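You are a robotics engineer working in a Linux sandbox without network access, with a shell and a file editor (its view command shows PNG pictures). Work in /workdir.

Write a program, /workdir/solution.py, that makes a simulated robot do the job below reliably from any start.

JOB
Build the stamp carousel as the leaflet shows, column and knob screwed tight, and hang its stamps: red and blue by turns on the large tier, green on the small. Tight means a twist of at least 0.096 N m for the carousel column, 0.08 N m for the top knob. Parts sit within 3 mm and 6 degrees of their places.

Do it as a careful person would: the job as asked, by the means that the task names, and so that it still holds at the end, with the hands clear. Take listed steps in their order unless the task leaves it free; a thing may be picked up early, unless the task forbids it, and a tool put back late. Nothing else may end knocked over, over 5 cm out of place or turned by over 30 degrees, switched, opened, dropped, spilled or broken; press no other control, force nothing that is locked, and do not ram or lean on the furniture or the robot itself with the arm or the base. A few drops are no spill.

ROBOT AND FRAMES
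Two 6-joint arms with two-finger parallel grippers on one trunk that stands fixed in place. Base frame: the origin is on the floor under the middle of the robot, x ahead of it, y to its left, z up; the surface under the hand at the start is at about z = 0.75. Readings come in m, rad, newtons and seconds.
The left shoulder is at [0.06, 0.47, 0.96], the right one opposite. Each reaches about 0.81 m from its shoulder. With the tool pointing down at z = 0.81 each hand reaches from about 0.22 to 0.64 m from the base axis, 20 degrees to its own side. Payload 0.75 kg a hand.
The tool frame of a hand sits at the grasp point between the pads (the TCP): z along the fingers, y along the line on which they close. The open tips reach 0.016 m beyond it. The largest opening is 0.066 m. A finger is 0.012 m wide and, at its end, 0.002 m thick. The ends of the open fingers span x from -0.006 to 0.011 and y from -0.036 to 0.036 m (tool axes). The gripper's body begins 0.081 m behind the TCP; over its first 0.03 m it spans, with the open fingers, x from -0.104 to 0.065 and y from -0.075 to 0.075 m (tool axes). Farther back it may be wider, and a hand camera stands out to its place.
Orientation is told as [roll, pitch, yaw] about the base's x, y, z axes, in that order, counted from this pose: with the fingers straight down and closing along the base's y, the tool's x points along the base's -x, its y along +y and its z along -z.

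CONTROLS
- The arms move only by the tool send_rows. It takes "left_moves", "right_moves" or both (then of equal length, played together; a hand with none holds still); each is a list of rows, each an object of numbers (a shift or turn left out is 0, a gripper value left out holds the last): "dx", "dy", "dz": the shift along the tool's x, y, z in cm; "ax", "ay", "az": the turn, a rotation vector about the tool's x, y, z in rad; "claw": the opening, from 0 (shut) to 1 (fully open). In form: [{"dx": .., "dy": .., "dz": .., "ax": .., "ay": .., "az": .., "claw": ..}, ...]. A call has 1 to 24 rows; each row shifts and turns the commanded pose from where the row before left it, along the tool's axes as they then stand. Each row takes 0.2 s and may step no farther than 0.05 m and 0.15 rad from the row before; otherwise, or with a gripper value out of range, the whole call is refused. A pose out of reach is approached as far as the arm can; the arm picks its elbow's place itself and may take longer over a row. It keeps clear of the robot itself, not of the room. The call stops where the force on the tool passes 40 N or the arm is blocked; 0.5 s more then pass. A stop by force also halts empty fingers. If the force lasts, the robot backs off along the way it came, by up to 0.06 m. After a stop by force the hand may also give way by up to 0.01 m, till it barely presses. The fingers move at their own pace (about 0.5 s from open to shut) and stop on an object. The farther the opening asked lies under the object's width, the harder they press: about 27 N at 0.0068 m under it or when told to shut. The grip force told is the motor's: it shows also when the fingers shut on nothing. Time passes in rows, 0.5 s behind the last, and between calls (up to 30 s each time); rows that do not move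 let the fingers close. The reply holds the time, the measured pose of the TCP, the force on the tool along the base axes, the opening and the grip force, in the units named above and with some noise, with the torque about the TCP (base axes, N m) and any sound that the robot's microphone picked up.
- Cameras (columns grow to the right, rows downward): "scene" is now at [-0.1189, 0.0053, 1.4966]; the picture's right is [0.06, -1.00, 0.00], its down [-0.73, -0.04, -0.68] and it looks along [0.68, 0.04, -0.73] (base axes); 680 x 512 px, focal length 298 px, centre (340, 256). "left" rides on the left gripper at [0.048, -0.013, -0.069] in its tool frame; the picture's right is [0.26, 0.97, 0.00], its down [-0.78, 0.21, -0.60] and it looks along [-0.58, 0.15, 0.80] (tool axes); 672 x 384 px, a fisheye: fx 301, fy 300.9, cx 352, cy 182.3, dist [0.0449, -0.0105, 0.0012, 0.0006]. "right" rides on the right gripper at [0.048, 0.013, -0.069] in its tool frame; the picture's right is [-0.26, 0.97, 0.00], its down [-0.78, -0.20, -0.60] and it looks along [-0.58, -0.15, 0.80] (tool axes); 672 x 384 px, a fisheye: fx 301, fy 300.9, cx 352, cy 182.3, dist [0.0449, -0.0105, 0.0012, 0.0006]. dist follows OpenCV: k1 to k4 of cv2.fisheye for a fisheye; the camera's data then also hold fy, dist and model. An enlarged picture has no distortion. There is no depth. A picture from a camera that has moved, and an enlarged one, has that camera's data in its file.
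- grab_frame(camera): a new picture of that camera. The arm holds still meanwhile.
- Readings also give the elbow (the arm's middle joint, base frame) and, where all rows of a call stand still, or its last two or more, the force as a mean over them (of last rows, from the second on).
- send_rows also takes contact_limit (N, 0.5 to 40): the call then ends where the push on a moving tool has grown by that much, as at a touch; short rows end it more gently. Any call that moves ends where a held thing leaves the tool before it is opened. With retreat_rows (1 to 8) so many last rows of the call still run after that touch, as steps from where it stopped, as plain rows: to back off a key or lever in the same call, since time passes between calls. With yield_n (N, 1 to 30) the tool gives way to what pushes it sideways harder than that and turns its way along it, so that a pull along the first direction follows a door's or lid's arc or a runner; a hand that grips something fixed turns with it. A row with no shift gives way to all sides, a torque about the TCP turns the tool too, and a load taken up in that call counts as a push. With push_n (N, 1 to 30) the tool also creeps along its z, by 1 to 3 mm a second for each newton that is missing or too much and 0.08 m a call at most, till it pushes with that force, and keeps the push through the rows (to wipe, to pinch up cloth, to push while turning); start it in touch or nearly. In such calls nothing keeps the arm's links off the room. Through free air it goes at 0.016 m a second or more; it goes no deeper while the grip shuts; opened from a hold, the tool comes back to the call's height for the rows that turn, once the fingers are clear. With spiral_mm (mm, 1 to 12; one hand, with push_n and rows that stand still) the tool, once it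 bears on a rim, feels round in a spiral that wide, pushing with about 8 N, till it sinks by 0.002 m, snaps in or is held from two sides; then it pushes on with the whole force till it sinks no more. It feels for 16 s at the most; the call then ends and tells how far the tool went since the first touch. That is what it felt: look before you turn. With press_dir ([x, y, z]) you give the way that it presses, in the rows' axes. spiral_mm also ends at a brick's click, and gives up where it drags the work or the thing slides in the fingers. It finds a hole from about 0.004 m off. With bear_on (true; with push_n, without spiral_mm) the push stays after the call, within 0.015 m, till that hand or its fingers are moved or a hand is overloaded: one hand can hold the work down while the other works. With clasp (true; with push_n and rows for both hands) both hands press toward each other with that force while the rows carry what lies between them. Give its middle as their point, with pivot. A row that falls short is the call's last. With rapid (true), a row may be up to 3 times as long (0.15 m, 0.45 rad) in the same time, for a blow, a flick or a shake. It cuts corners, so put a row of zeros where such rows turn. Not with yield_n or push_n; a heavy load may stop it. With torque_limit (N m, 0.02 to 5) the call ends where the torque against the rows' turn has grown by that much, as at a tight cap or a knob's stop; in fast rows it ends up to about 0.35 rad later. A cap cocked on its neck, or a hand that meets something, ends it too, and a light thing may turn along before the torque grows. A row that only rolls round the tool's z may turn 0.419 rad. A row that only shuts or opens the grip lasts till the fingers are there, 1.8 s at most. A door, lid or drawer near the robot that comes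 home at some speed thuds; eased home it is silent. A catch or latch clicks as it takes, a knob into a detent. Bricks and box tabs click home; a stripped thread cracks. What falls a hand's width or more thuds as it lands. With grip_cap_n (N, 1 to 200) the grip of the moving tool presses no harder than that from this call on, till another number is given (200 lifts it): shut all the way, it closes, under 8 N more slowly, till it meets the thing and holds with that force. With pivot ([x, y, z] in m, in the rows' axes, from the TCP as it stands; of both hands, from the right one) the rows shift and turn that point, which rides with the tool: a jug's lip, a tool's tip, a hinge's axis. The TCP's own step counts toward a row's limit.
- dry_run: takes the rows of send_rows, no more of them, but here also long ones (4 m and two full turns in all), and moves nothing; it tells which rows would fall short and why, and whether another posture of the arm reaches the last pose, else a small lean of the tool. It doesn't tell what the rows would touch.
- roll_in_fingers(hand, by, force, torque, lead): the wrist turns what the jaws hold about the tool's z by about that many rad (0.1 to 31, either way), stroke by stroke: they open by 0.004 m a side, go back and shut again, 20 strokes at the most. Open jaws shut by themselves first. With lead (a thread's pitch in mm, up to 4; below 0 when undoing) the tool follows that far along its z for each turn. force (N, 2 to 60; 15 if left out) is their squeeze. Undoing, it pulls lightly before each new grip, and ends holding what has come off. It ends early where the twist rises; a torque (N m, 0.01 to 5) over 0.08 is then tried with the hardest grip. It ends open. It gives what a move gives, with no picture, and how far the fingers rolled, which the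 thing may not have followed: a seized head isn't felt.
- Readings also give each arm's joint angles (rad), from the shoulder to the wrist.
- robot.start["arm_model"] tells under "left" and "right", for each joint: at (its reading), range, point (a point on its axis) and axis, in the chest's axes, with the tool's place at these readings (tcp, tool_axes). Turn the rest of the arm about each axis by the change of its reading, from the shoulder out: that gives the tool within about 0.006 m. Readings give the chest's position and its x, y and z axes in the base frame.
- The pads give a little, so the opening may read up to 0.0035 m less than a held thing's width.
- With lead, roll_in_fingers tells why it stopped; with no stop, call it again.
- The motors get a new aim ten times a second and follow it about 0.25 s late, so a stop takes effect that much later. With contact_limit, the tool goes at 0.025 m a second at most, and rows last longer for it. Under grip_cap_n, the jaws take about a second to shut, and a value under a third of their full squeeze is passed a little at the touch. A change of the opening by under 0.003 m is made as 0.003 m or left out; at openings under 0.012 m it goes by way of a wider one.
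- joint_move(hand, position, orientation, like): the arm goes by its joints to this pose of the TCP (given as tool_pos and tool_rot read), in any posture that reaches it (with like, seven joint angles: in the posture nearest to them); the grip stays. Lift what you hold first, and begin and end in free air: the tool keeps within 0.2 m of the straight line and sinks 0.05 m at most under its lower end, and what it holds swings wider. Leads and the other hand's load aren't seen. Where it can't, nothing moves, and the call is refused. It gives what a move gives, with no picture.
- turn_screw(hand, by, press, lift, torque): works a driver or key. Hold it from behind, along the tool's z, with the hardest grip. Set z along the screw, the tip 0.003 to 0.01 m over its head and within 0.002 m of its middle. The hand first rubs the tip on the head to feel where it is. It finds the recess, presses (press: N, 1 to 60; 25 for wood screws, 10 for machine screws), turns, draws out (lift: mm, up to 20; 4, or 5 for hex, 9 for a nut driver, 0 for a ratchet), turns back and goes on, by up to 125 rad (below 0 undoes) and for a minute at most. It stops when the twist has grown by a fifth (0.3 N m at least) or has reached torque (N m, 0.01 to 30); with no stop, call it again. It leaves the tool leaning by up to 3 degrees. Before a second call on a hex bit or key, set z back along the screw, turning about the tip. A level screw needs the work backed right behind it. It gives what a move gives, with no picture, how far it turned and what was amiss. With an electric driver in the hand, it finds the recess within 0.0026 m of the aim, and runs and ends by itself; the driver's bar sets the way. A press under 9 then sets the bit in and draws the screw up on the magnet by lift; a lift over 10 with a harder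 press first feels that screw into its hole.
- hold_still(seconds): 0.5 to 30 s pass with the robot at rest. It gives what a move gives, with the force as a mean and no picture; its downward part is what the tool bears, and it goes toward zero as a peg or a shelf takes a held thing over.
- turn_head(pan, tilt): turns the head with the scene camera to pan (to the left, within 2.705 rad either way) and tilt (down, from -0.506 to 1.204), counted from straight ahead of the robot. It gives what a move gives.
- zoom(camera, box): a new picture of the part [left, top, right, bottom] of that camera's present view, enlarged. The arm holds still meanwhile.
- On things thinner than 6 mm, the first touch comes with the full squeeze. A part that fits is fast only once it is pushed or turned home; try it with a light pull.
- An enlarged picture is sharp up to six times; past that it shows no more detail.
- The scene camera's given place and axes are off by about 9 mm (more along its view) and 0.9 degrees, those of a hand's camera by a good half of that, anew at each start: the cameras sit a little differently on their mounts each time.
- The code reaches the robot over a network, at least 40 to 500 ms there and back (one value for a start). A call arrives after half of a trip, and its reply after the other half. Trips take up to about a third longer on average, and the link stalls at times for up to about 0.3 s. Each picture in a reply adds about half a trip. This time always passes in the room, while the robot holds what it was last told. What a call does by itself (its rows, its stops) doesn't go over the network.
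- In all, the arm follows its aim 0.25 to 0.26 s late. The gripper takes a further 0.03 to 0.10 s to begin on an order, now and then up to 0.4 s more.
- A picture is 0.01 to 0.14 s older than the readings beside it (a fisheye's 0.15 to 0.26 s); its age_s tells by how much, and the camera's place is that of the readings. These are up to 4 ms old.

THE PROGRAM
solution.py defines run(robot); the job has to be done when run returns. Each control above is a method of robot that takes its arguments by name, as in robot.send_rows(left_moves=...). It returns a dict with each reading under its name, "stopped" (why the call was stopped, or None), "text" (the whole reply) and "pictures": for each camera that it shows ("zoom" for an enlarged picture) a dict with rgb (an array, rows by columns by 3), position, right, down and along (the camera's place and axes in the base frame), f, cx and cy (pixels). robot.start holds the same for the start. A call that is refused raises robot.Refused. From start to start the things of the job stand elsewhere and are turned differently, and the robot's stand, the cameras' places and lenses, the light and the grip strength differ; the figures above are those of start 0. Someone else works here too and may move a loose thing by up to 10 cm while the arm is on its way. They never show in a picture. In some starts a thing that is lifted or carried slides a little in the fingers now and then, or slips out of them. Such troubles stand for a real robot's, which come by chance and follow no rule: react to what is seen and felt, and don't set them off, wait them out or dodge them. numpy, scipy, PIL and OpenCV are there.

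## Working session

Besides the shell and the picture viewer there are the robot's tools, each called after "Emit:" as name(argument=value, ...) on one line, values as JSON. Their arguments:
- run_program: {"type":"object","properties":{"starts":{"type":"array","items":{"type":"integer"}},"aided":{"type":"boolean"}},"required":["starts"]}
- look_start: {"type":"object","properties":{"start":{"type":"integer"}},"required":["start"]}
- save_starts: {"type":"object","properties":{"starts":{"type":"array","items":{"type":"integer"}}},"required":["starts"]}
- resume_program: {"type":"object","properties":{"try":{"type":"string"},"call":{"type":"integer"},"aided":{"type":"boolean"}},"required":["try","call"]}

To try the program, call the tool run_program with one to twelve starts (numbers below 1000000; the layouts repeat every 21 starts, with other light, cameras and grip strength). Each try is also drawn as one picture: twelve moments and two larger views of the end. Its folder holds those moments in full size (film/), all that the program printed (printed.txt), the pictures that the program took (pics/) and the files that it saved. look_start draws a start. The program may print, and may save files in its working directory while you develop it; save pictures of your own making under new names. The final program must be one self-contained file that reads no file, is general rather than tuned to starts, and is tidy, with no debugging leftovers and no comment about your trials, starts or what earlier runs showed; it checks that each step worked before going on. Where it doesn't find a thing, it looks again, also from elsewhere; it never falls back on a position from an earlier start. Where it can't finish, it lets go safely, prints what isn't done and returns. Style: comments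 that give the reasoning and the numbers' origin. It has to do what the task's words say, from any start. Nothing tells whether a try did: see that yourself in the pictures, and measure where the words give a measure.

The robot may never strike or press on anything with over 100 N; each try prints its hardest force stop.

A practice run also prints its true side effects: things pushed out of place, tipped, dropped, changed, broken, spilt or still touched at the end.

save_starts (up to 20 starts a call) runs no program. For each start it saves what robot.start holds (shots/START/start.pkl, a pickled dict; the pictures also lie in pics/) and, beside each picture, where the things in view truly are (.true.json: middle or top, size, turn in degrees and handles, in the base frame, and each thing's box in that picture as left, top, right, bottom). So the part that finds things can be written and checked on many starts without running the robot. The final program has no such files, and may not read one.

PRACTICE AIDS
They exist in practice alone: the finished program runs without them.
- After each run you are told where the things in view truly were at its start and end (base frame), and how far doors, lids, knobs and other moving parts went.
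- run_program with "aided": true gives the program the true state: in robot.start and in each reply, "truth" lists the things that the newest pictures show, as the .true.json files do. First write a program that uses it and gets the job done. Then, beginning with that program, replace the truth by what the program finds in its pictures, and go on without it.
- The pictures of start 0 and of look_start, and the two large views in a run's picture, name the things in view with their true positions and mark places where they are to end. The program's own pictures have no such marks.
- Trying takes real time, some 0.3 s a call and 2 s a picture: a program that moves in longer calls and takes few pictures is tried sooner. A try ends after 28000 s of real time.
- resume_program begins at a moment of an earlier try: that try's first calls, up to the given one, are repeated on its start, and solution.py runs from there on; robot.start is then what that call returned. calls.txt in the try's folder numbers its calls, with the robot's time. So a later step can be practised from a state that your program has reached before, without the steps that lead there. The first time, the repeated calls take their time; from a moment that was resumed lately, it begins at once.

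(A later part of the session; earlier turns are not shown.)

```bash
cd /workdir && cat src/p6_arm.py && cat src/p7_bench.py
```

```text
# --------------------------------------------------------------------------------------
# Moving an arm. The joints are soft, so a command a few mm beyond a touch presses with a few
# newtons, and the readings tell whether the hand got there.
# --------------------------------------------------------------------------------------
OPEN = 0.066
FAST, SLOW = 0.032, 0.008       # m a row, in free air and near things
# Friction holds each joint within a band round its command (rad; the shoulder's is per metre of
# reach), and shoulder and elbow sag by an angle for each metre of lever (rad/m).
FRICTION = np.array([2.3, 27, 7.5, 3.7, 4, 3]) * 1e-3
SAG = np.array([0, 53, 27, 0, 0, 0]) * 1e-3


class Trouble(Exception):
    """A step that can't be done as things stand."""


class Rethink(Trouble):
    """A step has to be planned anew, but it is known where everything is."""


# The hand behind the fingers, as boxes in the tool frame: rail, housing and two cameras.
HAND_BOXES = np.array([((-26, -76, -115), (26, 76, -81)), ((-30, -40, -160), (30, 40, -115)),
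                       ((-112, -24, -155), (-45, 24, -93)), ((26, -32, -115), (68, 32, -64))]) * MM
HAND = np.vstack([box_points(low, high, 17 * MM) for low, high in HAND_BOXES])
FINGER_SLICES = np.array([np.interp(-np.array([16, 10, 3, -5, -13, -21, -33, -45, -57, -69]) * MM,
                                    -FINGER[:, 0], column) for column in FINGER.T]).T


def finger_points(gap):
    corners = finger_corners(gap, FINGER_SLICES)
    return np.linspace(corners, np.roll(corners, 1, axis=2), 3, endpoint=False).reshape(-1, 3)


class Arm:
    def __init__(self, robot, name):
        self.robot, self.name = robot, name
        self.side = 1 if name == "left" else -1
        self.chain = Chain(robot.start["arm_model"][name], np.array(robot.start["chest position"]))
        self.take(robot.start)
        self.lens = robot.start["pictures"][name]
        mount = inv(self.chain.tool(self.q)) @ told_camera(self.lens)
        self.model = ArmModel(self.chain, np.eye(4), mount)
        self.aim = self.q                       # the angles that the rows so far add up to
        self.calibrated = False

    def take(self, reply):
        self.reply = reply
        axes = Rotation.from_euler("xyz", reply[self.name + "_tool_rot"]).as_matrix() @ TOOL_DOWN
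        self.q = self.chain.angles(pose(axes, reply[self.name + "_tool_pos"]))
        self.gap = reply[self.name + "_finger_gap"]

    @property
    def tool(self):
        return self.model.tool(self.q)

    def body(self):
        """Forearm and hand as a few cylinders, for what they hide from the scene camera."""
        elbow, wrist, _ = self.model.joints(self.q)
        hand = Rods(np.array([(0, 0, 16, 0, 0, -20, 20), (0, 0, -20, 0, 0, -170, 42),
                              (0, -76, -98, 0, 76, -98, 30), (-112, 0, -125, -30, 0, -125, 36),
                              (30, 0, -90, 68, 0, -90, 38)]) * MM)
        return Rods.join([hand.at(self.tool), Rods([*elbow, *wrist, 0.04])])

    def levers(self, q):
        """How far the arm's weight acts from shoulder and elbow; 1 for the other joints."""
        elbow, wrist, tcp = (self.chain.links(q)[1] - self.chain.shoulder) @ heading(q[0])
        hand = 0.6 * wrist + 0.4 * tcp
        return np.array([1, 0.35 * elbow + 0.65 * hand, hand - elbow, 1, 1, 1])

    def friction(self, q):
        reach = norm((self.chain.links(q)[1][1] - self.chain.shoulder)[:2])
        return FRICTION * [1, reach + 0.05, 1, 1, 1, 1]

    def borne(self, q):
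        """The command that holds the arm at these angles against its weight."""
        return q - SAG * self.levers(q)

    def anchor(self, T):
        """Goes by the joints to a pose in the base frame, which also makes the command known."""
        rpy = Rotation.from_matrix(T[:3, :3] @ TOOL_DOWN).as_euler("xyz")
        self.take(self.robot.joint_move(hand=self.name, position=T[:3, 3].tolist(),
                                        orientation=rpy.tolist(),
                                        like=list(self.reply[self.name + "_joint angles"])))
        self.aim = self.chain.angles(T)

    def rows(self, aims):
        rows = []
        for aim in aims:
            step = twist_between(self.chain.tool(self.aim), self.chain.tool(aim))
            parts = int(max(norm(step[:3]) / 0.046, norm(step[3:]) / 0.14)) + 1
            poses = self.chain.tool(np.linspace(self.aim, aim, parts + 1))
            for D in inv(poses[:-1]) @ poses[1:]:
                values = np.r_[100 * D[:3, 3], rotvec(D[:3, :3])].tolist()
                rows.append(dict(zip(("dx", "dy", "dz", "ax", "ay", "az"), values)))
            self.aim = aim
        return rows

    def send(self, rows, **options):
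        for first in range(0, len(rows), 24):
            moves = {self.name + "_moves": rows[first:first + 24]}
            self.take(self.robot.send_rows(**moves, **options))
            note("sent", arm=self.name, aim=self.aim, q=self.q)  # dev
            if self.reply["stopped"] or "out of reach" in self.reply["text"]:
                self.aim = self.borne(self.q)
                return False
        return True

    def timed(self, path, pace):
        """A path of angles as one goal a row, so that the hand goes at that pace."""
        poses = self.chain.tool(path)
        steps = np.maximum(norm(np.diff(poses[:, :3, 3], axis=0)) / pace,
                           norm(np.diff(poses[:, :3, :3], axis=0).reshape(-1, 9)) / (5 * pace))
        clock = np.r_[0, np.cumsum(steps + 1e-6)]
        ticks = np.linspace(0, clock[-1], int(clock[-1]) + 2)[1:]
        return np.array([np.interp(ticks, clock, angle) for angle in path.T]).T

    def follow(self, *legs, gap=None, keep_pushing=False):
        """Goes along legs of (path, pace). The command leads each moving joint by its friction,
        rests at each corner, and at last falls back so that the joints don't creep on."""
        aims = []
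        for path, pace in legs:
            goals = self.timed(path, pace)
            speeds = np.diff(np.vstack([path[:1], goals]), axis=0)
            lead = self.friction(goals[-1]) * np.tanh(speeds / 1e-3)
            aims += [self.borne(goal) + ahead for goal, ahead in zip(goals, lead)]
            aims.append(aims[-1])
        rows = self.rows(aims + [aims[-1]] + [self.borne(path[-1])] * (not keep_pushing))
        if gap is not None:
            rows[0]["claw"] = gap / OPEN
        if not self.send(rows):
            raise Trouble(f"the {self.name} arm was stopped on its way")
        return self.reply

    def line(self, start, end):
        """The angles along a straight move."""
        twist = twist_between(start, end)
        shares = np.linspace(0, 1, int(max(norm(twist[:3]) / 0.008, norm(twist[3:]) / 0.05)) + 2)
        return self.model.angles(np.array([moved(start, share * twist) for share in shares]))

    def move(self, *poses, pace=SLOW, gap=None):
        """Straight moves through these poses."""
        paths = [self.line(a, b) for a, b in zip((self.tool, *poses), poses)]
        if min(self.model.ease(path).min() for path in paths) < -0.05:
            raise Trouble(f"the {self.name} arm doesn't reach")
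        self.follow(*[(path, pace) for path in paths], gap=gap)

    def miss(self, T):
        """From the fingertips to where they would be at T."""
        return apply(T, ArmModel.TIPS) - apply(self.tool, ArmModel.TIPS)

    def trim(self):
        """After a move through free air. Rows only add to the command, so small errors mount up;
        where the arm came to rest tells what the command is, but for a millimetre of friction."""
        self.aim = self.aim + 0.5 * (self.borne(self.q) - self.aim)

    def settle(self, T, aside=1.0 * MM, upright=1.5 * MM):
        """In free air: moves again till the fingertips are that close to T, for the joints come
        unstuck in jumps of a millimetre or so."""
        for _ in range(6):
            miss = self.miss(T)
            note("settle", arm=self.name, miss=miss, n=_)  # dev
            self.trim()
            if norm(miss[:2]) < aside and abs(miss[2]) < upright:
                break
            self.move(T)

    def grip(self, gap, force=200):
        """Opens the fingers to gap, or with 0 shuts them, no harder than force."""
        self.send([{"claw": gap / OPEN}] + [{"dx": 0.0}] * 2, grip_cap_n=force)

    def look(self):
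        reply = self.robot.grab_frame(camera=self.name)
        picture, = reply["pictures"].values()
        self.q = self.chain.angles(told_camera(picture) @ inv(self.model.told_mount))
        view = View(picture, self.model.camera(self.q))
        note("look", arm=self.name, camera=view.camera, tool=self.tool, q=self.q, gap=self.gap)  # dev
        return view

    def mask_fingers(self, view, tool):
        corners = finger_corners(self.gap, FINGER_SLICES)
        slabs = np.concatenate([corners[:, :-1], corners[:, 1:]], axis=2).reshape(-1, 8, 3)
        view.covered[:] = 0
        view.cover(apply(tool, slabs), 2)


# --------------------------------------------------------------------------------------
# The workplace: where the board and the parts are, and how an arm gets past them.
# --------------------------------------------------------------------------------------
PLATFORM = np.array([(-0.5, -0.7, 0.6), (0.18, 0.7, 0.833)])    # the robot's deck, base frame
PEGS = Rods(np.array([(110, y, 0, 110, y, 12, 3.5) for y in (250, 313)]) * MM)     # on the board
# Kept clear of: the leaflet, which leans back behind the rail, and the things further back.
BACKDROP = np.array([[(175, -260, -12), (900, 260, 70)], [(188, -260, 70), (900, 260, 150)],
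                     [(203, -260, 150), (900, 260, 330)], [(190, -900, -12), (900, -260, 45)],
                     [(290, -900, -12), (900, 900, 450)]]) * MM
# The room that the finished carousel takes as it spins.
CAROUSEL = Rods(np.array([(0, 0, 0, 0, 0, 91, 88), (0, 0, 91, 0, 0, 160, 62),
                          (0, 0, 160, 0, 0, 190, 15)]) * MM)
LOOSE = spread(np.eye(3) * 0.015, np.eye(3) * 0.04)
SPECK = np.array([0.3 * MM] * 3 + [0.7e-3] * 3)     # no fit to the board is truly better than this


class Part:
    def __init__(self, kind, T, score=1.0):
        self.kind, self.pose, self.score = kind, T, score
        # While it is held: the grip, and its pose in the tool frame as gripped and as last seen.
        self.grip = self.grasp = self.hold = None
        self.stamps = {}                        # on a tier, what hangs in which fork
        self.slack = kind.shape in (COLUMN, KNOB)       # whether it has yet to be screwed tight

    @property
    def middle(self):
        return apply(self.pose, self.kind.middle)

    @property
    def upright(self):
        return self.pose[2, 2] > 0.9

    @property
    def solid(self):
        return self.kind.shape.solid.at(self.pose)


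class Spot(Part):
    """A part as imagined somewhere, at a time when the carousel is finished."""


class Bench:
    def __init__(self, robot):
        self.robot = robot
        self.arms = [Arm(robot, "left"), Arm(robot, "right")]
        self.loose, self.stack = [], []         # the parts that lie about, and those on the base
        self.base = np.eye(4)                   # the robot's base frame in the world
        self.stand = np.eye(4)                  # the pose of the carousel's base
        self.unseen = -1                        # the height up to which unknown things may stand
        self.lens = robot.start["pictures"]["scene"]

    @property
    def fitted(self):
        return self.stack + [stamp for part in self.stack for stamp in part.stamps.values()]

    # ---- the scene camera

    def scene(self, points=None):
        """A view from the scene camera; given points, enlarged to the box round them."""
        if points is None:
            reply = self.robot.grab_frame(camera="scene")
        else:
            whole = View(self.lens, self.base @ told_camera(self.lens))
            pixels = whole.pixels(points)
            half = np.clip(np.ptp(pixels, axis=0) / 2, 40, whole.size / 2)
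            middle = np.clip((pixels.min(0) + pixels.max(0)) / 2, half, whole.size - half)
            reply = self.robot.zoom(camera="scene", box=np.r_[middle - half, middle + half].tolist())
        picture, = reply["pictures"].values()
        view = View(picture, self.base @ told_camera(picture))
        note("look", arm="scene", camera=view.camera)  # dev
        return view

    def mask_deck(self, view, margin):
        deck = box_points(PLATFORM[0] * [0, 1, 0] + [0, 0, 0.82], PLATFORM[1] + margin * EX, 2)
        view.cover(apply(self.base, deck)[None], 1)

    def overview(self, margin):
        """Three enlarged pictures that cover the searched squares and a standing column."""
        views = [self.scene(box_points((-0.18, y - 0.19, -0.012), (0.19, y + 0.19, top), 1))
                 for y, top in ((0.28, 0.1), (-0.04, 0.07), (-0.37, 0.06))]
        for view in views:
            self.mask_deck(view, margin)
        return views

    def find_board(self):
        """Takes the board's frame for the world's."""
        self.base = np.eye(4)
        view = self.scene()
        self.mask_deck(view, 0.02)
        guess = pose(t=(0.42, 0.05, 0.762))     # the table's 0.75 and the board's thickness
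        twists = grid((SHIFT_X, 0.008, 24), (SHIFT_Y, 0.008, 40), (TURN_Z, 0.04, 6))
        support = np.concatenate([scan(BOARD, guess, view, some, 0.008)
                                  for some in np.array_split(twists, 12)])
        fit = max((align(BOARD, moved(guess, twists[k]), [view], LOOSE, 0.02)
                   for k in peaks(support, twists[:, :2], 0.03, 5)), key=merit)
        self.rebase(fit.pose)
        fit = align(BOARD, np.eye(4), self.overview(0.02), LOOSE, 0.008)
        note("board", score=fit.score, base=inv(fit.pose) @ self.base)  # dev
        if fit.score < 0.7:
            raise Trouble("the board with the base isn't to be seen")
        self.rebase(fit.pose)

    def follow_board(self, views):
        """The board is loose. If it has been shifted, the world frame goes with it."""
        flat = spread([0.015 * EX, 0.015 * EY], [0.03 * EZ])
        still = align(BOARD, np.eye(4), views, flat, 3 * MM)
        fit = align(BOARD, locate(BOARD, np.eye(4), views[1], flat, np.zeros(3)).pose, views, flat, 8 * MM)
        fit = fit if fit.score > still.score + 0.05 else still
        note("say", text=f"board {fit.score:.2f} at {(twist_between(np.eye(4), fit.pose) * 1e3).round(1)[[0, 1, 5]]}")  # dev
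        if fit.score > 0.6 and norm(apply(fit.pose, BOARD_BOX) - BOARD_BOX).max() > 3 * MM:
            self.rebase(fit.pose)
            for view in views:
                view.camera = inv(fit.pose) @ view.camera

    def rebase(self, board):
        self.base = inv(board) @ self.base
        for arm in self.arms:
            arm.model.base, arm.model.sightings = self.base, []

    # ---- keeping clear

    def obstacles(self, *but):
        stands = [(*arm.chain.shoulder[:2], 0.8, *arm.chain.shoulder[:2], 1.0, 0.075)
                  for arm in self.arms]
        parts = [part.solid for part in self.loose + self.fitted if part not in but]
        if any(isinstance(part, Spot) for part in but):
            parts.append(CAROUSEL.at(self.stand))
        return Rods.join([BASE.solid.at(self.stand), PEGS, Rods(stands).at(self.base)] + parts)

    def room(self, points, obstacles):
        """How far each point is from the things that stand up from the board and the table."""
        gaps = [box_distance(points, box) for box in (RAIL, *BACKDROP)]
        gaps.append(points[..., 2] - self.unseen)
        gaps.append(box_distance(apply(inv(self.base), points), PLATFORM))
        gaps.append(obstacles.near(points, 0.06).distance(points))
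        return np.min(gaps, axis=0)

    @staticmethod
    def height(points):
        """How far each point is from the board and the table."""
        return np.minimum(box_distance(points, BOARD_BOX), points[..., 2] - BOARD_BOX[0, 2])

    def clearance(self, arm, q, gap, obstacles, load=Rods([])):
        """For each set of angles, the least room round the arm and its load (tool frame). Over the
        board and the table, whose height is well known, 2 mm count as much as 10 mm elsewhere."""
        tools, joints = arm.model.tool(q), arm.model.joints(q)
        own = np.vstack([HAND, finger_points(gap), *load.corners(6), *load.spines(4)])
        links = np.hstack([np.linspace(joints[:, 0], joints[:, 1], 8, axis=1),
                           apply(tools, np.array([(0, 0, -0.17)]))])
        # A thin rod would pass between these points, so its own are tried against the solids.
        thin = Rods(obstacles.rows[(obstacles.radius < 5 * MM) & (obstacles.length > 0.05)])
        rod = np.vstack([*thin.spines(12), thin.rows[:, 3:6] + 10 * MM * thin.axis])
        least = []
        for T, link in zip(tools, links):
            points, local = apply(T, own), apply(inv(T), rod)
            body = np.r_[box_distance(local[:, None], HAND_BOXES.swapaxes(0, 1)).ravel(),
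                         load.distance(local), 1]
            least.append(min(self.room(points, obstacles).min(), 5 * self.height(points).min(),
                             self.room(link, obstacles).min() - 0.035, body.min() - 2 * MM))
        return np.array(least)

    def travel(self, arm, goal, obstacles, gap=None, load=Rods([]), margin=0.012):
        """To a pose in free air: up, across and down; the way across may bow to either side. A
        load goes as low as there is room, so that it has not far to fall if it slips out. An
        empty hand stays over the height of a stamp, in case one has been moved."""
        start = arm.tool
        width = arm.gap if gap is None else max(gap, arm.gap)

        def room(path):
            return self.clearance(arm, path, width, obstacles, load).min()

        ends = [room(arm.model.angles(T)[None]) for T in (start, goal)]
        aside = unit(np.cross(goal[:3, 3] - start[:3, 3], EZ))
        lowest = max(min(start[2, 3], goal[2, 3]), -1 if len(load.rows) else STAMP.height + 0.025)
        # The sizes of the hand and the parts are taken generously, so in the end no room will do.
        for wanted, tightest in ((margin, margin), (margin / 3, margin / 3), (margin / 3, -MM)):
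            for level in lowest + np.arange(0, 0.3, 0.02):
                up, down = (self.way_up(arm, T, level, room, min(end, tightest) - 2 * MM)
                            for T, end in zip((start, goal), ends))
                if not (up and down):
                    break
                first, last = up[-1][-1], down[-1][-1]
                middle = (first + last) / 2
                share = np.linspace(0, 1, int(np.abs(last - first).max() / 0.025) + 6)[:, None]
                for bow in (0, 0.05, -0.05, 0.11, -0.11):
                    bulge = arm.model.angles(shifted(arm.model.tool(middle), bow * aside)) - middle
                    across = first + share * (last - first) + 4 * share * (1 - share) * bulge
                    if arm.model.ease(across).min() > min(0, arm.model.ease(first)) - 0.01 and (
                            room(across) > np.clip(room(across[[0, -1]]) - MM, 0, wanted - 2 * MM)):
                        legs = [*up, across, *[leg[::-1] for leg in down[::-1]]]
                        arm.follow(*[(leg, FAST) for leg in legs if np.ptp(leg, axis=0).max() > 1e-6],
                                   gap=gap)
                        return arm.trim()
        raise Trouble(f"the {arm.name} arm finds no way")

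    def way_up(self, arm, T, level, room, least):
        """Legs of angles from T up to a level, with the least room asked for. From under a tier, the
        first leg leads out to one side or back. Where the arm's reach ends, the shoulder alone lifts
        the hand, at a lever of about 0.65 m."""
        out = unit((T - self.stand)[:3, 3] * [1, 1, 0])
        along, back = np.cross(EZ, out), -T[:3, 2]
        for by in (0 * out, 0.015 * out, 0.035 * out, 0.07 * back, 0.07 * out,
                   0.03 * along, -0.03 * along):
            side = shifted(T, by)
            away = arm.line(T, side)
            if by.any() and arm.model.ease(away).min() <= 0:
                continue
            rise = self.reached(arm, arm.line(side, shifted(side, max(level - side[2, 3], 0) * EZ)))
            legs = [away, rise]
            lacking = level - arm.model.tool(rise[-1])[2, 3]
            if lacking > 0.01:
                legs.append(np.linspace(rise[-1], rise[-1] - [0, lacking / 0.65, 0, 0, 0, 0], 12))
            if room(np.vstack(legs)) >= least:
                return legs
        return []

    @staticmethod
    def reached(arm, path):
        """As much of a path of angles as the arm can be steered along."""
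        return path[np.minimum.accumulate(np.r_[True, arm.model.ease(path[1:]) > 0])]

    def withdraw(self, arm):
        """Draws the open hand straight away from what it has held, till it has room."""
        start, obstacles = arm.tool, self.obstacles()
        x, _, z = start[:3, :3].T
        best = -np.inf, None
        for way in (EZ, -z, unit(EZ - z), unit(x * [1, 1, 0]), unit(-x * [1, 1, 0])):
            path = self.reached(arm, arm.line(start, shifted(start, 0.14 * way)))
            rooms = self.clearance(arm, path, arm.gap, obstacles)
            last = np.minimum(rooms, 0.014).argmax()
            worth = min(rooms[last], 0.014) + 5 * (rooms[:last + 1].min() - rooms[0]) - 1e-4 * last
            best = max(best, (worth, path[:last + 1]), key=lambda found: found[0])
        if len(best[1]) > 1:
            arm.follow((best[1], 2 * SLOW))

    @staticmethod
    def parking(arm):
        """Beside the arm's own shoulder, out of the scene camera's way (base frame)."""
        return pose(tool_axes(arm.side * 0.5, 0), arm.chain.shoulder + (0.17, arm.side * 0.17, 0.12))

    def park(self, arm):
        self.travel(arm, self.base @ self.parking(arm), self.obstacles(), margin=0.025)

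    # ---- calibrating an arm

    def viewpoints(self, arm, count):
        """Poses well clear of everything from which the hand camera sees the mat between the
        fingers, as unlike one another in their joint angles as can be."""
        shoulder = apply(self.base, arm.chain.shoulder)
        places = [np.array([x, arm.side * y, z]) for x in (-0.13, -0.06, 0.01)
                  for y in (-0.06, 0.03, 0.12, 0.21, 0.3) for z in (0.15, 0.21, 0.27)]
        poses = np.array([pose(tool_axes(bearing(place - shoulder) + yaw, lean), place)
                          for place in places for yaw in (-1.3, -0.65, 0, 0.65, 1.3)
                          for lean in (-0.15, 0.2, 0.55)])
        q = arm.model.angles(poses)
        q = q[arm.model.ease(q) > 0.12]
        view = View(arm.lens, arm.model.mount())
        arm.mask_fingers(view, np.eye(4))
        mat = box_points((-0.075, -0.075, 0), (0.075, 0.075, 0), 0.03)
        q = q[view.frames(view.pixels(apply(inv(arm.model.tool(q)), mat))).mean(1) > 0.7]
        q = q[self.clearance(arm, q, OPEN, self.obstacles()) > 0.05]
        chosen = [arm.model.tool(q)[:, 2, 3].argmax()]
        while len(chosen) < count:
            chosen.append(norm((q[:, None] - q[chosen]) * [2, 2, 2, 1, 1, 1]).min(1).argmax())
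        return q[chosen]

    @staticmethod
    def sight_fingers(arm, view):
        """Measures where the fingertips are before the hand camera."""
        fingers = finger_shape(arm.gap)
        freedom = spread(np.eye(3) * 6 * MM)
        twists = grid(*[(way, 2 * MM, 6) for way in (SHIFT_X, SHIFT_Y, SHIFT_Z)])
        support = scan(fingers, arm.tool, view, twists, 2 * MM)
        fit = max((align(fingers, moved(arm.tool, twists[k]), [view], freedom, 2 * MM)
                   for k in peaks(support, twists, 4 * MM, 4)), key=merit)
        show("fingers", view, fingers, fit)  # dev
        if fit.score > 0.6:
            arm.model.tips_seen.append(apply(inv(view.camera) @ fit.pose, ArmModel.TIPS))
        return fit.pose

    def sight_board(self, arm):
        """Measures the hand camera's pose by the board's edges and refits the arm's model."""
        view = arm.look()
        arm.mask_fingers(view, self.sight_fingers(arm, view))
        starts = [np.zeros(6)]
        if len(arm.model.sightings) < 4:        # until then it may be off by 7 degrees
            twists = grid(*[(way, 0.016, 8) for way in (TURN_X, TURN_Y, TURN_Z)])
            support = scan(BOARD, np.eye(4), view, twists, 0.016 * norm(view.eye), view.eye)
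            starts += list(twists[peaks(support, twists, 0.035, 4)])
        fit = max((align(BOARD, moved(np.eye(4), twist, view.eye), [view], LOOSE,
                         0.05 * norm(view.eye), view.eye) for twist in starts),
                  key=lambda fit: fit.score * np.sqrt(fit.seen))
        show("board", view, BOARD, fit)  # dev
        if fit.score > 0.6 and arm.model.tips_seen:
            doubt = LOOSE @ inv(fit.information) @ LOOSE.T + np.diag(SPECK ** 2)
            arm.model.sightings.append((arm.q, inv(fit.pose) @ view.camera,
                                        inv(np.linalg.cholesky(doubt))))
            return arm.model.fit()
        return np.zeros(0)

    def calibrate(self, arm):
        agreeing = 0
        for q in self.viewpoints(arm, 16):
            if self.clearance(arm, q[None], OPEN, self.obstacles())[0] > 0.03:
                self.travel(arm, arm.model.tool(q), self.obstacles(), margin=0.04)
                misses = self.sight_board(arm)
                agreeing = max(agreeing, (misses < 2.5).sum())
                note("calibration", arm=arm.name, misses=misses, errors=arm.model.errors)  # dev
            if agreeing >= 9:
                arm.calibrated = True
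                return
        raise Trouble(f"the {arm.name} hand camera doesn't make out the board")
```

```bash
cd /workdir && cat src/p8_handling.py
```

```text
# --------------------------------------------------------------------------------------
# Handling. A part is held across its axis; the tool's lean against that axis is chosen so that
# it suits both where the part is and where it is going.
# --------------------------------------------------------------------------------------
PAD = np.array([1.5, 0, 11]) * MM       # between the pads, 5 mm behind the fingertips
SPIN = np.pi / 12
SPINS = pose(turn(np.arange(24)[:, None] * EZ * SPIN))
LEANS = np.radians([0, 10, 20, 30, 36, 42, 50, 60, 72, 90, 120, 135, 150, 180,
                    -10, -20, -35, -50, -60, -90, -120, -135, -150])
WIDE, LOOSE_GRIP = 14 * MM, 10 * MM     # what the fingers open by, to take a part and to leave it
AWKWARD = 9.0           # the cost of a plan beyond which the part is rather put elsewhere first
NOWHERE = np.full(3, np.inf)
Plan = namedtuple("Plan", "cost part arm grip")
NO_PLAN = Plan(np.inf, None, None, None)


class Grip(namedtuple("Grip", "lean height width")):
    @property
    def hold(self):
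        """The pose in the tool frame of a part that is gripped so."""
        return pose(tool_axes(0, self.lean).T, PAD) @ pose(t=-self.height * EZ)


def grips_for(kind):
    """The ways to grip a kind of part on its way to its place, the best first."""
    return [Grip(lean, kind.grip, kind.width) for lean in sorted(LEANS, key=lambda a: abs(a - kind.lean))]


def any_grips(kind):
    """These, and those that only serve to move it: a stamp that lies awkwardly has its neck free."""
    necks = [Grip(lean, 33 * MM, 8.4 * MM) for lean in (np.pi / 2, -np.pi / 2)]
    return grips_for(kind) + necks * (kind.shape is STAMP)


def lifted(T, *heights):
    return shifted(T, np.array(heights)[:, None] * EZ)


def nearest_spin(T, goal):
    """The pose with goal's origin and axis that takes the least turning from T."""
    return pose(turn(swing(T[:3, 2], goal[:3, 2])) @ T[:3, :3], goal[:3, 3])


def anyhow(arm, grip):
    """The further cost of a grip, where the part only has to be taken."""
    return 0


def cheapest(plans):
    return min([NO_PLAN, *plans], key=lambda plan: plan.cost)


class Hands(Bench):
    def __init__(self, robot):
        super().__init__(robot)
        self.busy = None                        # the arm that is out; the other one is parked
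        self.tried = []                         # the plans begun since the last success
        self.lost_at = NOWHERE                  # where a part that is missing was last
        self.mirages = []                       # the kinds and places of finds that proved wrong

    def use(self, arm):
        if self.busy not in (None, arm):
            self.park(self.busy)
        self.busy = arm

    # ---- planning

    @staticmethod
    def strain(arm, runs):
        """For runs of tool poses, a cost that grows toward the ends of the arm's reach, with the
        turning of its wrist and where the fingers don't close level."""
        q = arm.model.angles(runs)
        ease = arm.model.ease(q).min(-1)
        cost = (0.1 / (np.abs(ease) + 0.03) + 0.1 * (q[:, 0, 3] ** 2 + 0.5 * q[:, 0, 5] ** 2)
                + 8 * runs[:, 0, 2, 1] ** 2)
        smooth = np.abs(np.diff(q, axis=1)).max((1, 2), initial=0) < 1
        return np.where((ease > 0.03) & smooth, cost, np.inf)

    def best_run(self, arm, runs, gap, obstacles):
        """The cost and the index of the best of some runs of tool poses."""
        strains = self.strain(arm, runs)
        best = np.inf, 0
        for k in np.argsort(strains):
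            if strains[k] + 0.25 >= best[0]:
                break
            room = self.clearance(arm, arm.model.angles(runs[k]), gap, obstacles).min()
            if room > 2 * MM:
                best = min(best, (strains[k] + 4 * MM / min(room, 0.015), k))
        return best

    def approach(self, arm, part, grip, *but):
        """The cost of gripping a resting part so, and the tool's poses from the grip up to where the
        fingertips are over the part. They keep 2 mm over the ground if 4 mm higher will do."""
        kind, poses = part.kind, part.pose @ SPINS
        if kind.twin_ends and not part.upright:
            poses = np.vstack([poses, poses @ pose(turn(np.pi * EX), 2 * kind.middle)])
        tools = poses @ inv(grip.hold)
        tools = tools[np.abs(tools[:, 2, 1]) < 0.75]
        up = unit(EZ - tools[:, 2:3, 1] * tools[:, :3, 1])
        tips = apply(tools, finger_corners(grip.width + WIDE)[:, 0].reshape(-1, 3))[..., 2].min(1)
        rise = np.clip((ground(part.middle) + 2 * MM - tips) / up[:, 2], 0, 4 * MM)
        over = (part.solid.corners()[..., 2].max() + 0.014 - tips) / up[:, 2]
        runs = shifted(tools[:, None], np.linspace(rise, over, 3, axis=1)[..., None] * up[:, None])
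        cost, k = self.best_run(arm, runs, grip.width + WIDE, self.obstacles(part, *but))
        return cost, runs[k]

    def way_in(self, kind, arm, hold):
        """The cost of bringing a part to its place in this hold, and the tool's poses for it."""
        raise NotImplementedError

    def suits(self, kind):
        """What each arm and grip costs at the place of a kind's next part."""
        usable = grips_for(kind)
        return lru_cache(None)(
            lambda arm, grip: self.way_in(kind, arm, grip.hold)[0] if grip in usable else np.inf)

    def plan(self, part, suits, *but):
        """The best arm and grip for a part. One that has just gone wrong costs more."""
        kind, best = part.kind, NO_PLAN
        for grip in any_grips(kind):
            for arm in self.arms:
                cost = 2 * (grip.lean - kind.lean) ** 2 + 0.5 * self.tried.count((kind, arm, grip))
                cost += suits(arm, grip) if cost < best.cost else np.inf
                cost += self.approach(arm, part, grip, *but)[0] if cost < best.cost else np.inf
                best = cheapest([best, Plan(cost, part, arm, grip)])
        return best

    def free_spots(self, part, shun=NOWHERE):
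        """For each way to rest, the part imagined at places on the board that have room for it and
        are 15 cm from a point to shun. Unless it stands, it is turned eight ways at the roomiest four."""
        spots = np.array([(x, y, 0) for x in range(-95, 111, 20) for y in range(-310, 311, 20)]) * MM
        spots = spots[norm(spots - shun) > 0.15]
        obstacles = Rods.join([self.obstacles(part), CAROUSEL.at(self.stand)])
        room = np.min([self.room(spots + z * EZ, obstacles) for z in (0.005, 0.04, 0.07)], axis=0)
        room -= part.kind.shape.radius + 0.012
        near, roomy = (spots[peaks(np.minimum(room, most) * (1 - norm(spots - part.middle)), spots, 0.06, n)]
                       for most, n in ((0.04, 18), (0.1, 4)))
        return [[Spot(part.kind, pose(t=spot)) for spot in near]] + [
            [Spot(part.kind, pose(t=spot) @ spin @ rest) for spot in roomy for spin in SPINS[::3]]
            for rest in part.kind.rests[1:]]

    def relocate(self, part, limit=np.inf, shun=NOWHERE):
        """Sets a part down where the way on from there costs least, and less than the limit; standing,
        if it can be stood up. Tells whether there was such a place."""
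        kind, suits = part.kind, self.suits(part.kind)
        taking = lru_cache(None)(lambda arm, grip: self.approach(arm, part, grip)[0])
        if all(taking(arm, grip) == np.inf for grip in any_grips(kind) for arm in self.arms):
            return False
        for spots in self.free_spots(part, shun)[:1 if part.upright else None]:
            plans = [self.plan(there, taking, part) for there in spots]
            plans = [plan for plan in plans if plan.cost < np.inf]
            # With no direct way on from any, the first will do: it may be turned over there.
            costs = [min(self.plan(plan.part, suits, part).cost + 0.1 * plan.cost, 99) for plan in plans]
            if min(costs, default=np.inf) < limit:
                plan = plans[np.argmin(costs)]
                there = plan.part  # dev
                note("say", text=f"relocating {kind.name} to {(there.middle * 1e3).round()} tilt {there.pose[2, 2]:.1f} with {plan.arm.name} lean {plan.grip.lean:.2f} at {plan.grip.height * 1e3:.0f} cost {plan.cost:.1f} later {min(costs):.1f}")  # dev
                self.pick(plan._replace(part=part))
                self.set_down(plan.arm, part, [plan.part, *spots])
                return True
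        return False

    def in_the_way(self, part):
        """The fewest of its nearest neighbours without which a part could be gripped; the one that
        settles it comes first."""
        near = sorted((other for other in self.loose if other is not part),
                      key=lambda other: other.solid.distance(part.middle))[:5]
        if self.plan(part, anyhow, *near).cost == np.inf:
            return []
        return next(near[:n][::-1] for n in range(6) if self.plan(part, anyhow, *near[:n]).cost < np.inf)

    def free(self, part):
        """Moves one of the neighbours that are in a part's way, and tells whether it did."""
        return any(self.relocate(other, shun=part.middle) for other in self.in_the_way(part))

    def prepare(self, kind):
        """A plan for taking the handiest part of a kind to its place. If there is no good one, such
        a part is first put elsewhere, or else one that is in its way, or else it is pushed."""
        for _ in range(6):
            parts, suits = [part for part in self.loose if part.kind is kind], self.suits(kind)
            if not parts:
                raise Trouble(f"no {kind.name} is to be found")
            plan = cheapest(self.plan(part, suits) for part in parts)
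            note("plan", name=kind.name, cost=plan.cost, arm=plan.arm and plan.arm.name, hold=plan.grip and plan.grip.hold)  # dev
            if plan.cost < AWKWARD or not any(self.relocate(part, plan.cost - 2) for part in parts):
                if plan.cost < np.inf:
                    return plan
                if not any(self.free(part) for part in parts):
                    for part in parts:
                        if kind.hue or part.score > SURE:       # a doubtful find may be clutter
                            self.nudge(part)
                    self.lose(parts[0], "can't be got at")
        raise Trouble(f"neither hand gets at the {kind.name}")

    def make_room(self):
        """Moves the small parts that the tiers would put out of easy reach."""
        for part in [part for part in self.loose if part.kind.shape.radius < 0.02]:
            suits = self.suits(part.kind) if part.upright else anyhow
            others = self.in_the_way(part)
            later = self.plan(Spot(part.kind, part.pose), suits, part, *others).cost
            if later > self.plan(part, suits, *others).cost + 1.5:
                for _ in others:
                    self.free(part)
                self.relocate(part, min(later - 1, AWKWARD) if part.upright else np.inf)

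    # ---- pushing a part that has rolled where the open fingers don't get round it

    def openness(self, part, shifts):
        """How freely a part would lie after each of these shifts, made in turn; or -1 from where it
        meets something. A pushed part rolls on, so it has to keep 5 cm from the board's open edges."""
        obstacles = self.obstacles(part)
        points = apply(part.pose, part.kind.shape.corners[::5]) + shifts[:, None]
        room = self.room(points, obstacles).min(1)
        if ground(part.middle) < 0:
            room = np.minimum(room, box_distance(points, BOARD_BOX).min(1))
        x, y, _ = (part.middle + shifts).T
        inside = np.minimum(x - BOARD_BOX[0, 0], BOARD_BOX[1, 1] - np.abs(y))
        fits = (room > min(room[0], 0) - MM) & ((inside > min(inside[0], 0.05) - MM) | (inside[0] < 0))
        beyond = norm((points - self.stand[:3, 3])[..., :2]).min(1)
        return np.where(np.minimum.accumulate(fits),
                        np.minimum(room, 0.025) + np.minimum(beyond, 0.13), -1)

    @staticmethod
    def behind(part, side):
        """Tool poses with the shut fingertips 3 mm from a part on this side of it, from 4 mm over
        the ground to the height of a lying stamp's axis."""
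        axes = np.array([tool_axes(bearing(side) + yaw, lean) for yaw in np.arange(12) * np.pi / 6
                         for lean in (0, 0.45, 0.8, -0.45)])
        tips = apply(pose(axes), finger_corners(0)[:, 0].reshape(-1, 3))
        floor = ground(part.middle)
        tools = np.vstack([pose(axes, np.r_[part.middle[:2], height]
                                - np.c_[tips.mean(1)[:, :2], tips[..., 2].min(1)])
                           for height in (floor + 4 * MM, min(part.middle[2], floor + 12 * MM))])
        own = np.vstack([HAND, finger_points(0)])
        for _ in range(50):
            close = part.solid.distance(apply(tools, own)).min(1) < 3 * MM
            tools = shifted(tools, np.outer(close, 2 * MM * side))
        return tools

    def shoves(self, part):
        """The pushes that would leave a part freer, the best first: the number of the side pushed
        from, the direction to that side, and the shift. A push that isn't square may slide off, and
        one from a side just tried counts little."""
        found, lengths = [], np.arange(25) * 5 * MM
        for k in range(16):
            side = heading(bearing(part.pose[:3, 2]) + k * np.pi / 8)
            for slant in (0, 0.5, -0.5):
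                shifts = np.outer(lengths, -turn(slant * EZ) @ side)
                gains = self.openness(part, shifts)
                gains = (gains - gains[0] - 0.1 * lengths) / (1 + 2 * abs(slant))
                found += [(gains[n] / 4 ** self.tried.count((part.kind, k)), k, side, shifts[n])
                          for n in (5, 10, 16, 24) if gains[n] > MM]
        return [shove[1:] for shove in sorted(found, key=lambda shove: -shove[0])]

    def nudge(self, part):
        """Pushes a part toward the open, if it can be done; it then has to be looked for anew."""
        obstacles, starts = self.obstacles(part), {}
        for k, side, shift in self.shoves(part):
            for arm in self.arms:
                if (arm, k) not in starts:
                    tools = self.behind(part, side)
                    tools = tools[self.strain(arm, tools[:, None]) < np.inf]
                    rooms = self.clearance(arm, arm.model.angles(tools), 0, obstacles)
                    starts[arm, k] = tools[rooms > 2 * MM]
                shares = [0, *np.linspace(0, 1, 6), 0.9]
                runs = shifted(starts[arm, k][:, None], np.outer(shares, shift + 3 * MM * unit(shift)))
                runs[:, [0, -1]] = runs[:, [0, -1]] @ pose(t=-0.035 * EZ)
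                cost, best = self.best_run(arm, runs, 0, obstacles)
                if cost < np.inf:
                    note("say", text=f"nudging {part.kind.name} {(shift * 1e3).round()} {arm.name} side {k} tool z {runs[best, 0, :3, 2].round(1)}")  # dev
                    self.use(arm)
                    self.tried.append((part.kind, k))
                    self.travel(arm, runs[best, 0], self.obstacles(), gap=0)
                    arm.move(runs[best, 1])
                    arm.move(runs[best, -2], runs[best, -1], pace=SLOW / 4)
                    part.pushed = shift  # dev
                    self.lose(part, "had to be pushed out")

    # ---- looking from close by

    def screened(self, view, *but):
        """The view, with the known parts but these as things that hide others."""
        parts = [part for part in self.loose + self.fitted if part not in but]
        view.screens = Rods.join([part.kind.shape.core.at(part.pose) for part in parts])
        return view

    @staticmethod
    def close_up(arm):
        view = arm.look()
        view.fingers = Fingers(arm.tool, arm.gap)
        return view

    def lose(self, part, why):
        """Strikes a part off, so that it is looked for anew."""
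        for parts in (self.loose, self.stack):
            if part in parts:
                parts.remove(part)
        self.lost_at = part.middle
        self.mirages.append((part.kind, part.middle))
        raise Trouble(f"the {part.kind.name} {why}")

    def find_resting(self, part, view):
        """Refits a part that is about where it was."""
        shape = part.kind.shape
        turns = [0.1 * EZ] if shape.period or not part.upright else []
        fit = locate(shape, part.pose, self.screened(view, part),
                     spread([4 * MM * EX, 4 * MM * EY, 0.3 * MM * EZ], turns), part.middle)
        show("resting " + part.kind.name, view, shape, fit)  # dev
        note("resting", name=part.kind.name, was=part.pose, now=fit.pose, score=fit.score, seen=fit.seen)  # dev
        best = fit if evidence(fit) > SURE else best_rest(part.kind, fit, [view])
        if evidence(best) > max(evidence(fit) + 0.08, 0.6):
            show("otherwise " + part.kind.name, view, shape, best)  # dev
            part.pose = best.pose
            raise Rethink(f"the {part.kind.name} rests otherwise than thought")
        if fit.score < SEEN or fit.seen < 0.2 or not part.kind.colours(view, fit.pose):
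            self.lose(part, "isn't where it was")
        part.pose = fit.pose

    def find_held(self, arm, part, view, fresh=False):
        """Measures how a part sits in the fingers. One picture hardly tells its distance, so the
        fit leans on what is likely: freshly gripped, it is at the height where it stood; later it
        can only have slid down or swung about the pads. A free fit has to do clearly better."""
        kind, tool = part.kind, arm.tool
        T, pad, y = tool @ part.grasp, apply(tool, PAD), tool[:3, 1]
        axis, across = T[:3, 2], np.cross(y, T[:3, 2])
        self.screened(view, part)

        def fit(start, aside, along, tilt, swinging):
            turns = [tilt * across, swinging * y] + [0.05 * axis] * (kind.shape.period > 0)
            return locate(kind.shape, start, view,
                          spread([aside * MM * across, 0.5 * MM * y, along * MM * axis], turns), pad)

        likely = fit(T, 1, 0.4, 0.01, 0.03) if fresh else fit(T, 0.2, 2, 0.004, 0.03)
        slides = np.arange(0, max(kind.shape.height - apply(inv(T), pad)[2], 0) + 4 * MM, 12 * MM)
        starts = [shifted(T, -slide * axis) for slide in slides]
        if likely.score < 0.65:                 # it may have swung down, even till it hangs plumb
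            plumb = swing(axis, unit(EZ - y[2] * y))
            starts += [moved(T, np.r_[0, 0, 0, share * plumb], pad)
                       for share in np.linspace(0, 1, int(norm(plumb) / 0.25) + 1)[1:]]
        free = max((fit(start, 1.5, 3, 0.03, 0.08) for start in starts), key=gain)
        best = free if merit(free) > merit(likely) + 0.08 and gain(free) > gain(likely) else likely
        show("held " + kind.name, view, kind.shape, best)  # dev
        note("held", name=kind.name + " SLID" * (best is free), was=part.hold, now=inv(tool) @ best.pose, score=best.score, seen=best.seen, other=free.score)  # dev
        if best.score < SEEN or arm.gap < 3 * MM:
            raise Trouble(f"the {kind.name} isn't to be seen in the fingers")
        part.hold, part.pose = inv(tool) @ best.pose, best.pose
        if fresh or best is free:
            part.grasp = part.hold
        if norm(swing(axis, best.pose[:3, 2])) > 0.3:
            raise Trouble(f"the {kind.name} has swung in the fingers")

    # ---- picking and carrying

    def pick(self, plan):
        _, part, arm, grip = plan
        self.use(arm)
        self.tried.append((part.kind, arm, grip))
        run = self.approach(arm, part, grip)[1]
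        self.travel(arm, run[-1], self.obstacles(), gap=grip.width + WIDE)
        before = part.pose
        self.find_resting(part, self.close_up(arm))
        if part.upright:
            run = shifted(run, part.pose[:3, 3] - before[:3, 3])
        else:
            run = part.pose @ inv(before) @ run
            if (run[0] @ grip.hold)[:3, 2] @ part.pose[:3, 2] < 0:
                part.pose = part.pose @ pose(turn(np.pi * EX), 2 * part.kind.middle)
        arm.move(run[-1], run[0])
        arm.settle(run[0])
        self.clasp(arm, part, grip.width)
        part.grip, part.hold = grip, inv(arm.tool) @ part.pose
        part.hold[1, 3] -= apply(part.hold, grip.height * EZ)[1]
        part.grasp = part.hold
        note("gripped", name=part.kind.name, gap=arm.gap, miss=arm.miss(run[0]), hold=part.hold)  # dev
        # Column and sleeve stand on pegs. If one slides in the fingers, it may still be on its peg.
        floor = ground(part.middle)
        for fresh in (True, False, False):
            arm.move(shifted(arm.tool, 0.02 * EZ))
            self.find_held(arm, part, self.close_up(arm), fresh)
            if part.solid.corners()[..., 2].min() > floor + PEGS.length.max() + MM:
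                break

    def clasp(self, arm, part, width):
        """Shuts the fingers on a part where it is that wide. The pads give by up to 3.5 mm."""
        arm.grip(0)
        if not -5 * MM < arm.gap - width < 3 * MM:
            note("say", text=f"missed with gap {arm.gap * 1e3:.1f}")  # dev
            arm.grip(width + WIDE)
            self.lose(part, "wasn't between the fingers")

    def carry(self, arm, part, tool):
        self.travel(arm, tool, self.obstacles(part), load=part.kind.shape.solid.at(part.hold))
        part.pose = arm.tool @ part.hold

    @staticmethod
    def let_go(arm, part):
        arm.grip(part.grip.width + LOOSE_GRIP)
        part.pose, part.hold = arm.tool @ part.hold, None

    def set_down(self, arm, part, spots):
        """Puts a held part at the first of these spots that its hold allows."""
        grip = part.grip._replace(lean=np.arctan2(-part.hold[0, 2], -part.hold[2, 2]))
        for there in spots:
            cost, run = self.approach(arm, there, grip, part)
            if cost < np.inf:
                break
        else:
            raise Trouble(f"the {part.kind.name} can't be put down")
        axes = nearest_spin(run[0] @ part.hold, run[0] @ grip.hold)[:3, :3]
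        goal = pose(axes, there.middle - axes @ part.kind.middle)
        self.carry(arm, part, shifted(goal, 0.025 * EZ) @ inv(part.hold))
        self.find_held(arm, part, self.close_up(arm))
        goal = nearest_spin(part.pose, goal)
        arm.move(goal @ inv(part.hold))
        self.let_go(arm, part)
        part.pose = goal
        self.withdraw(arm)
```

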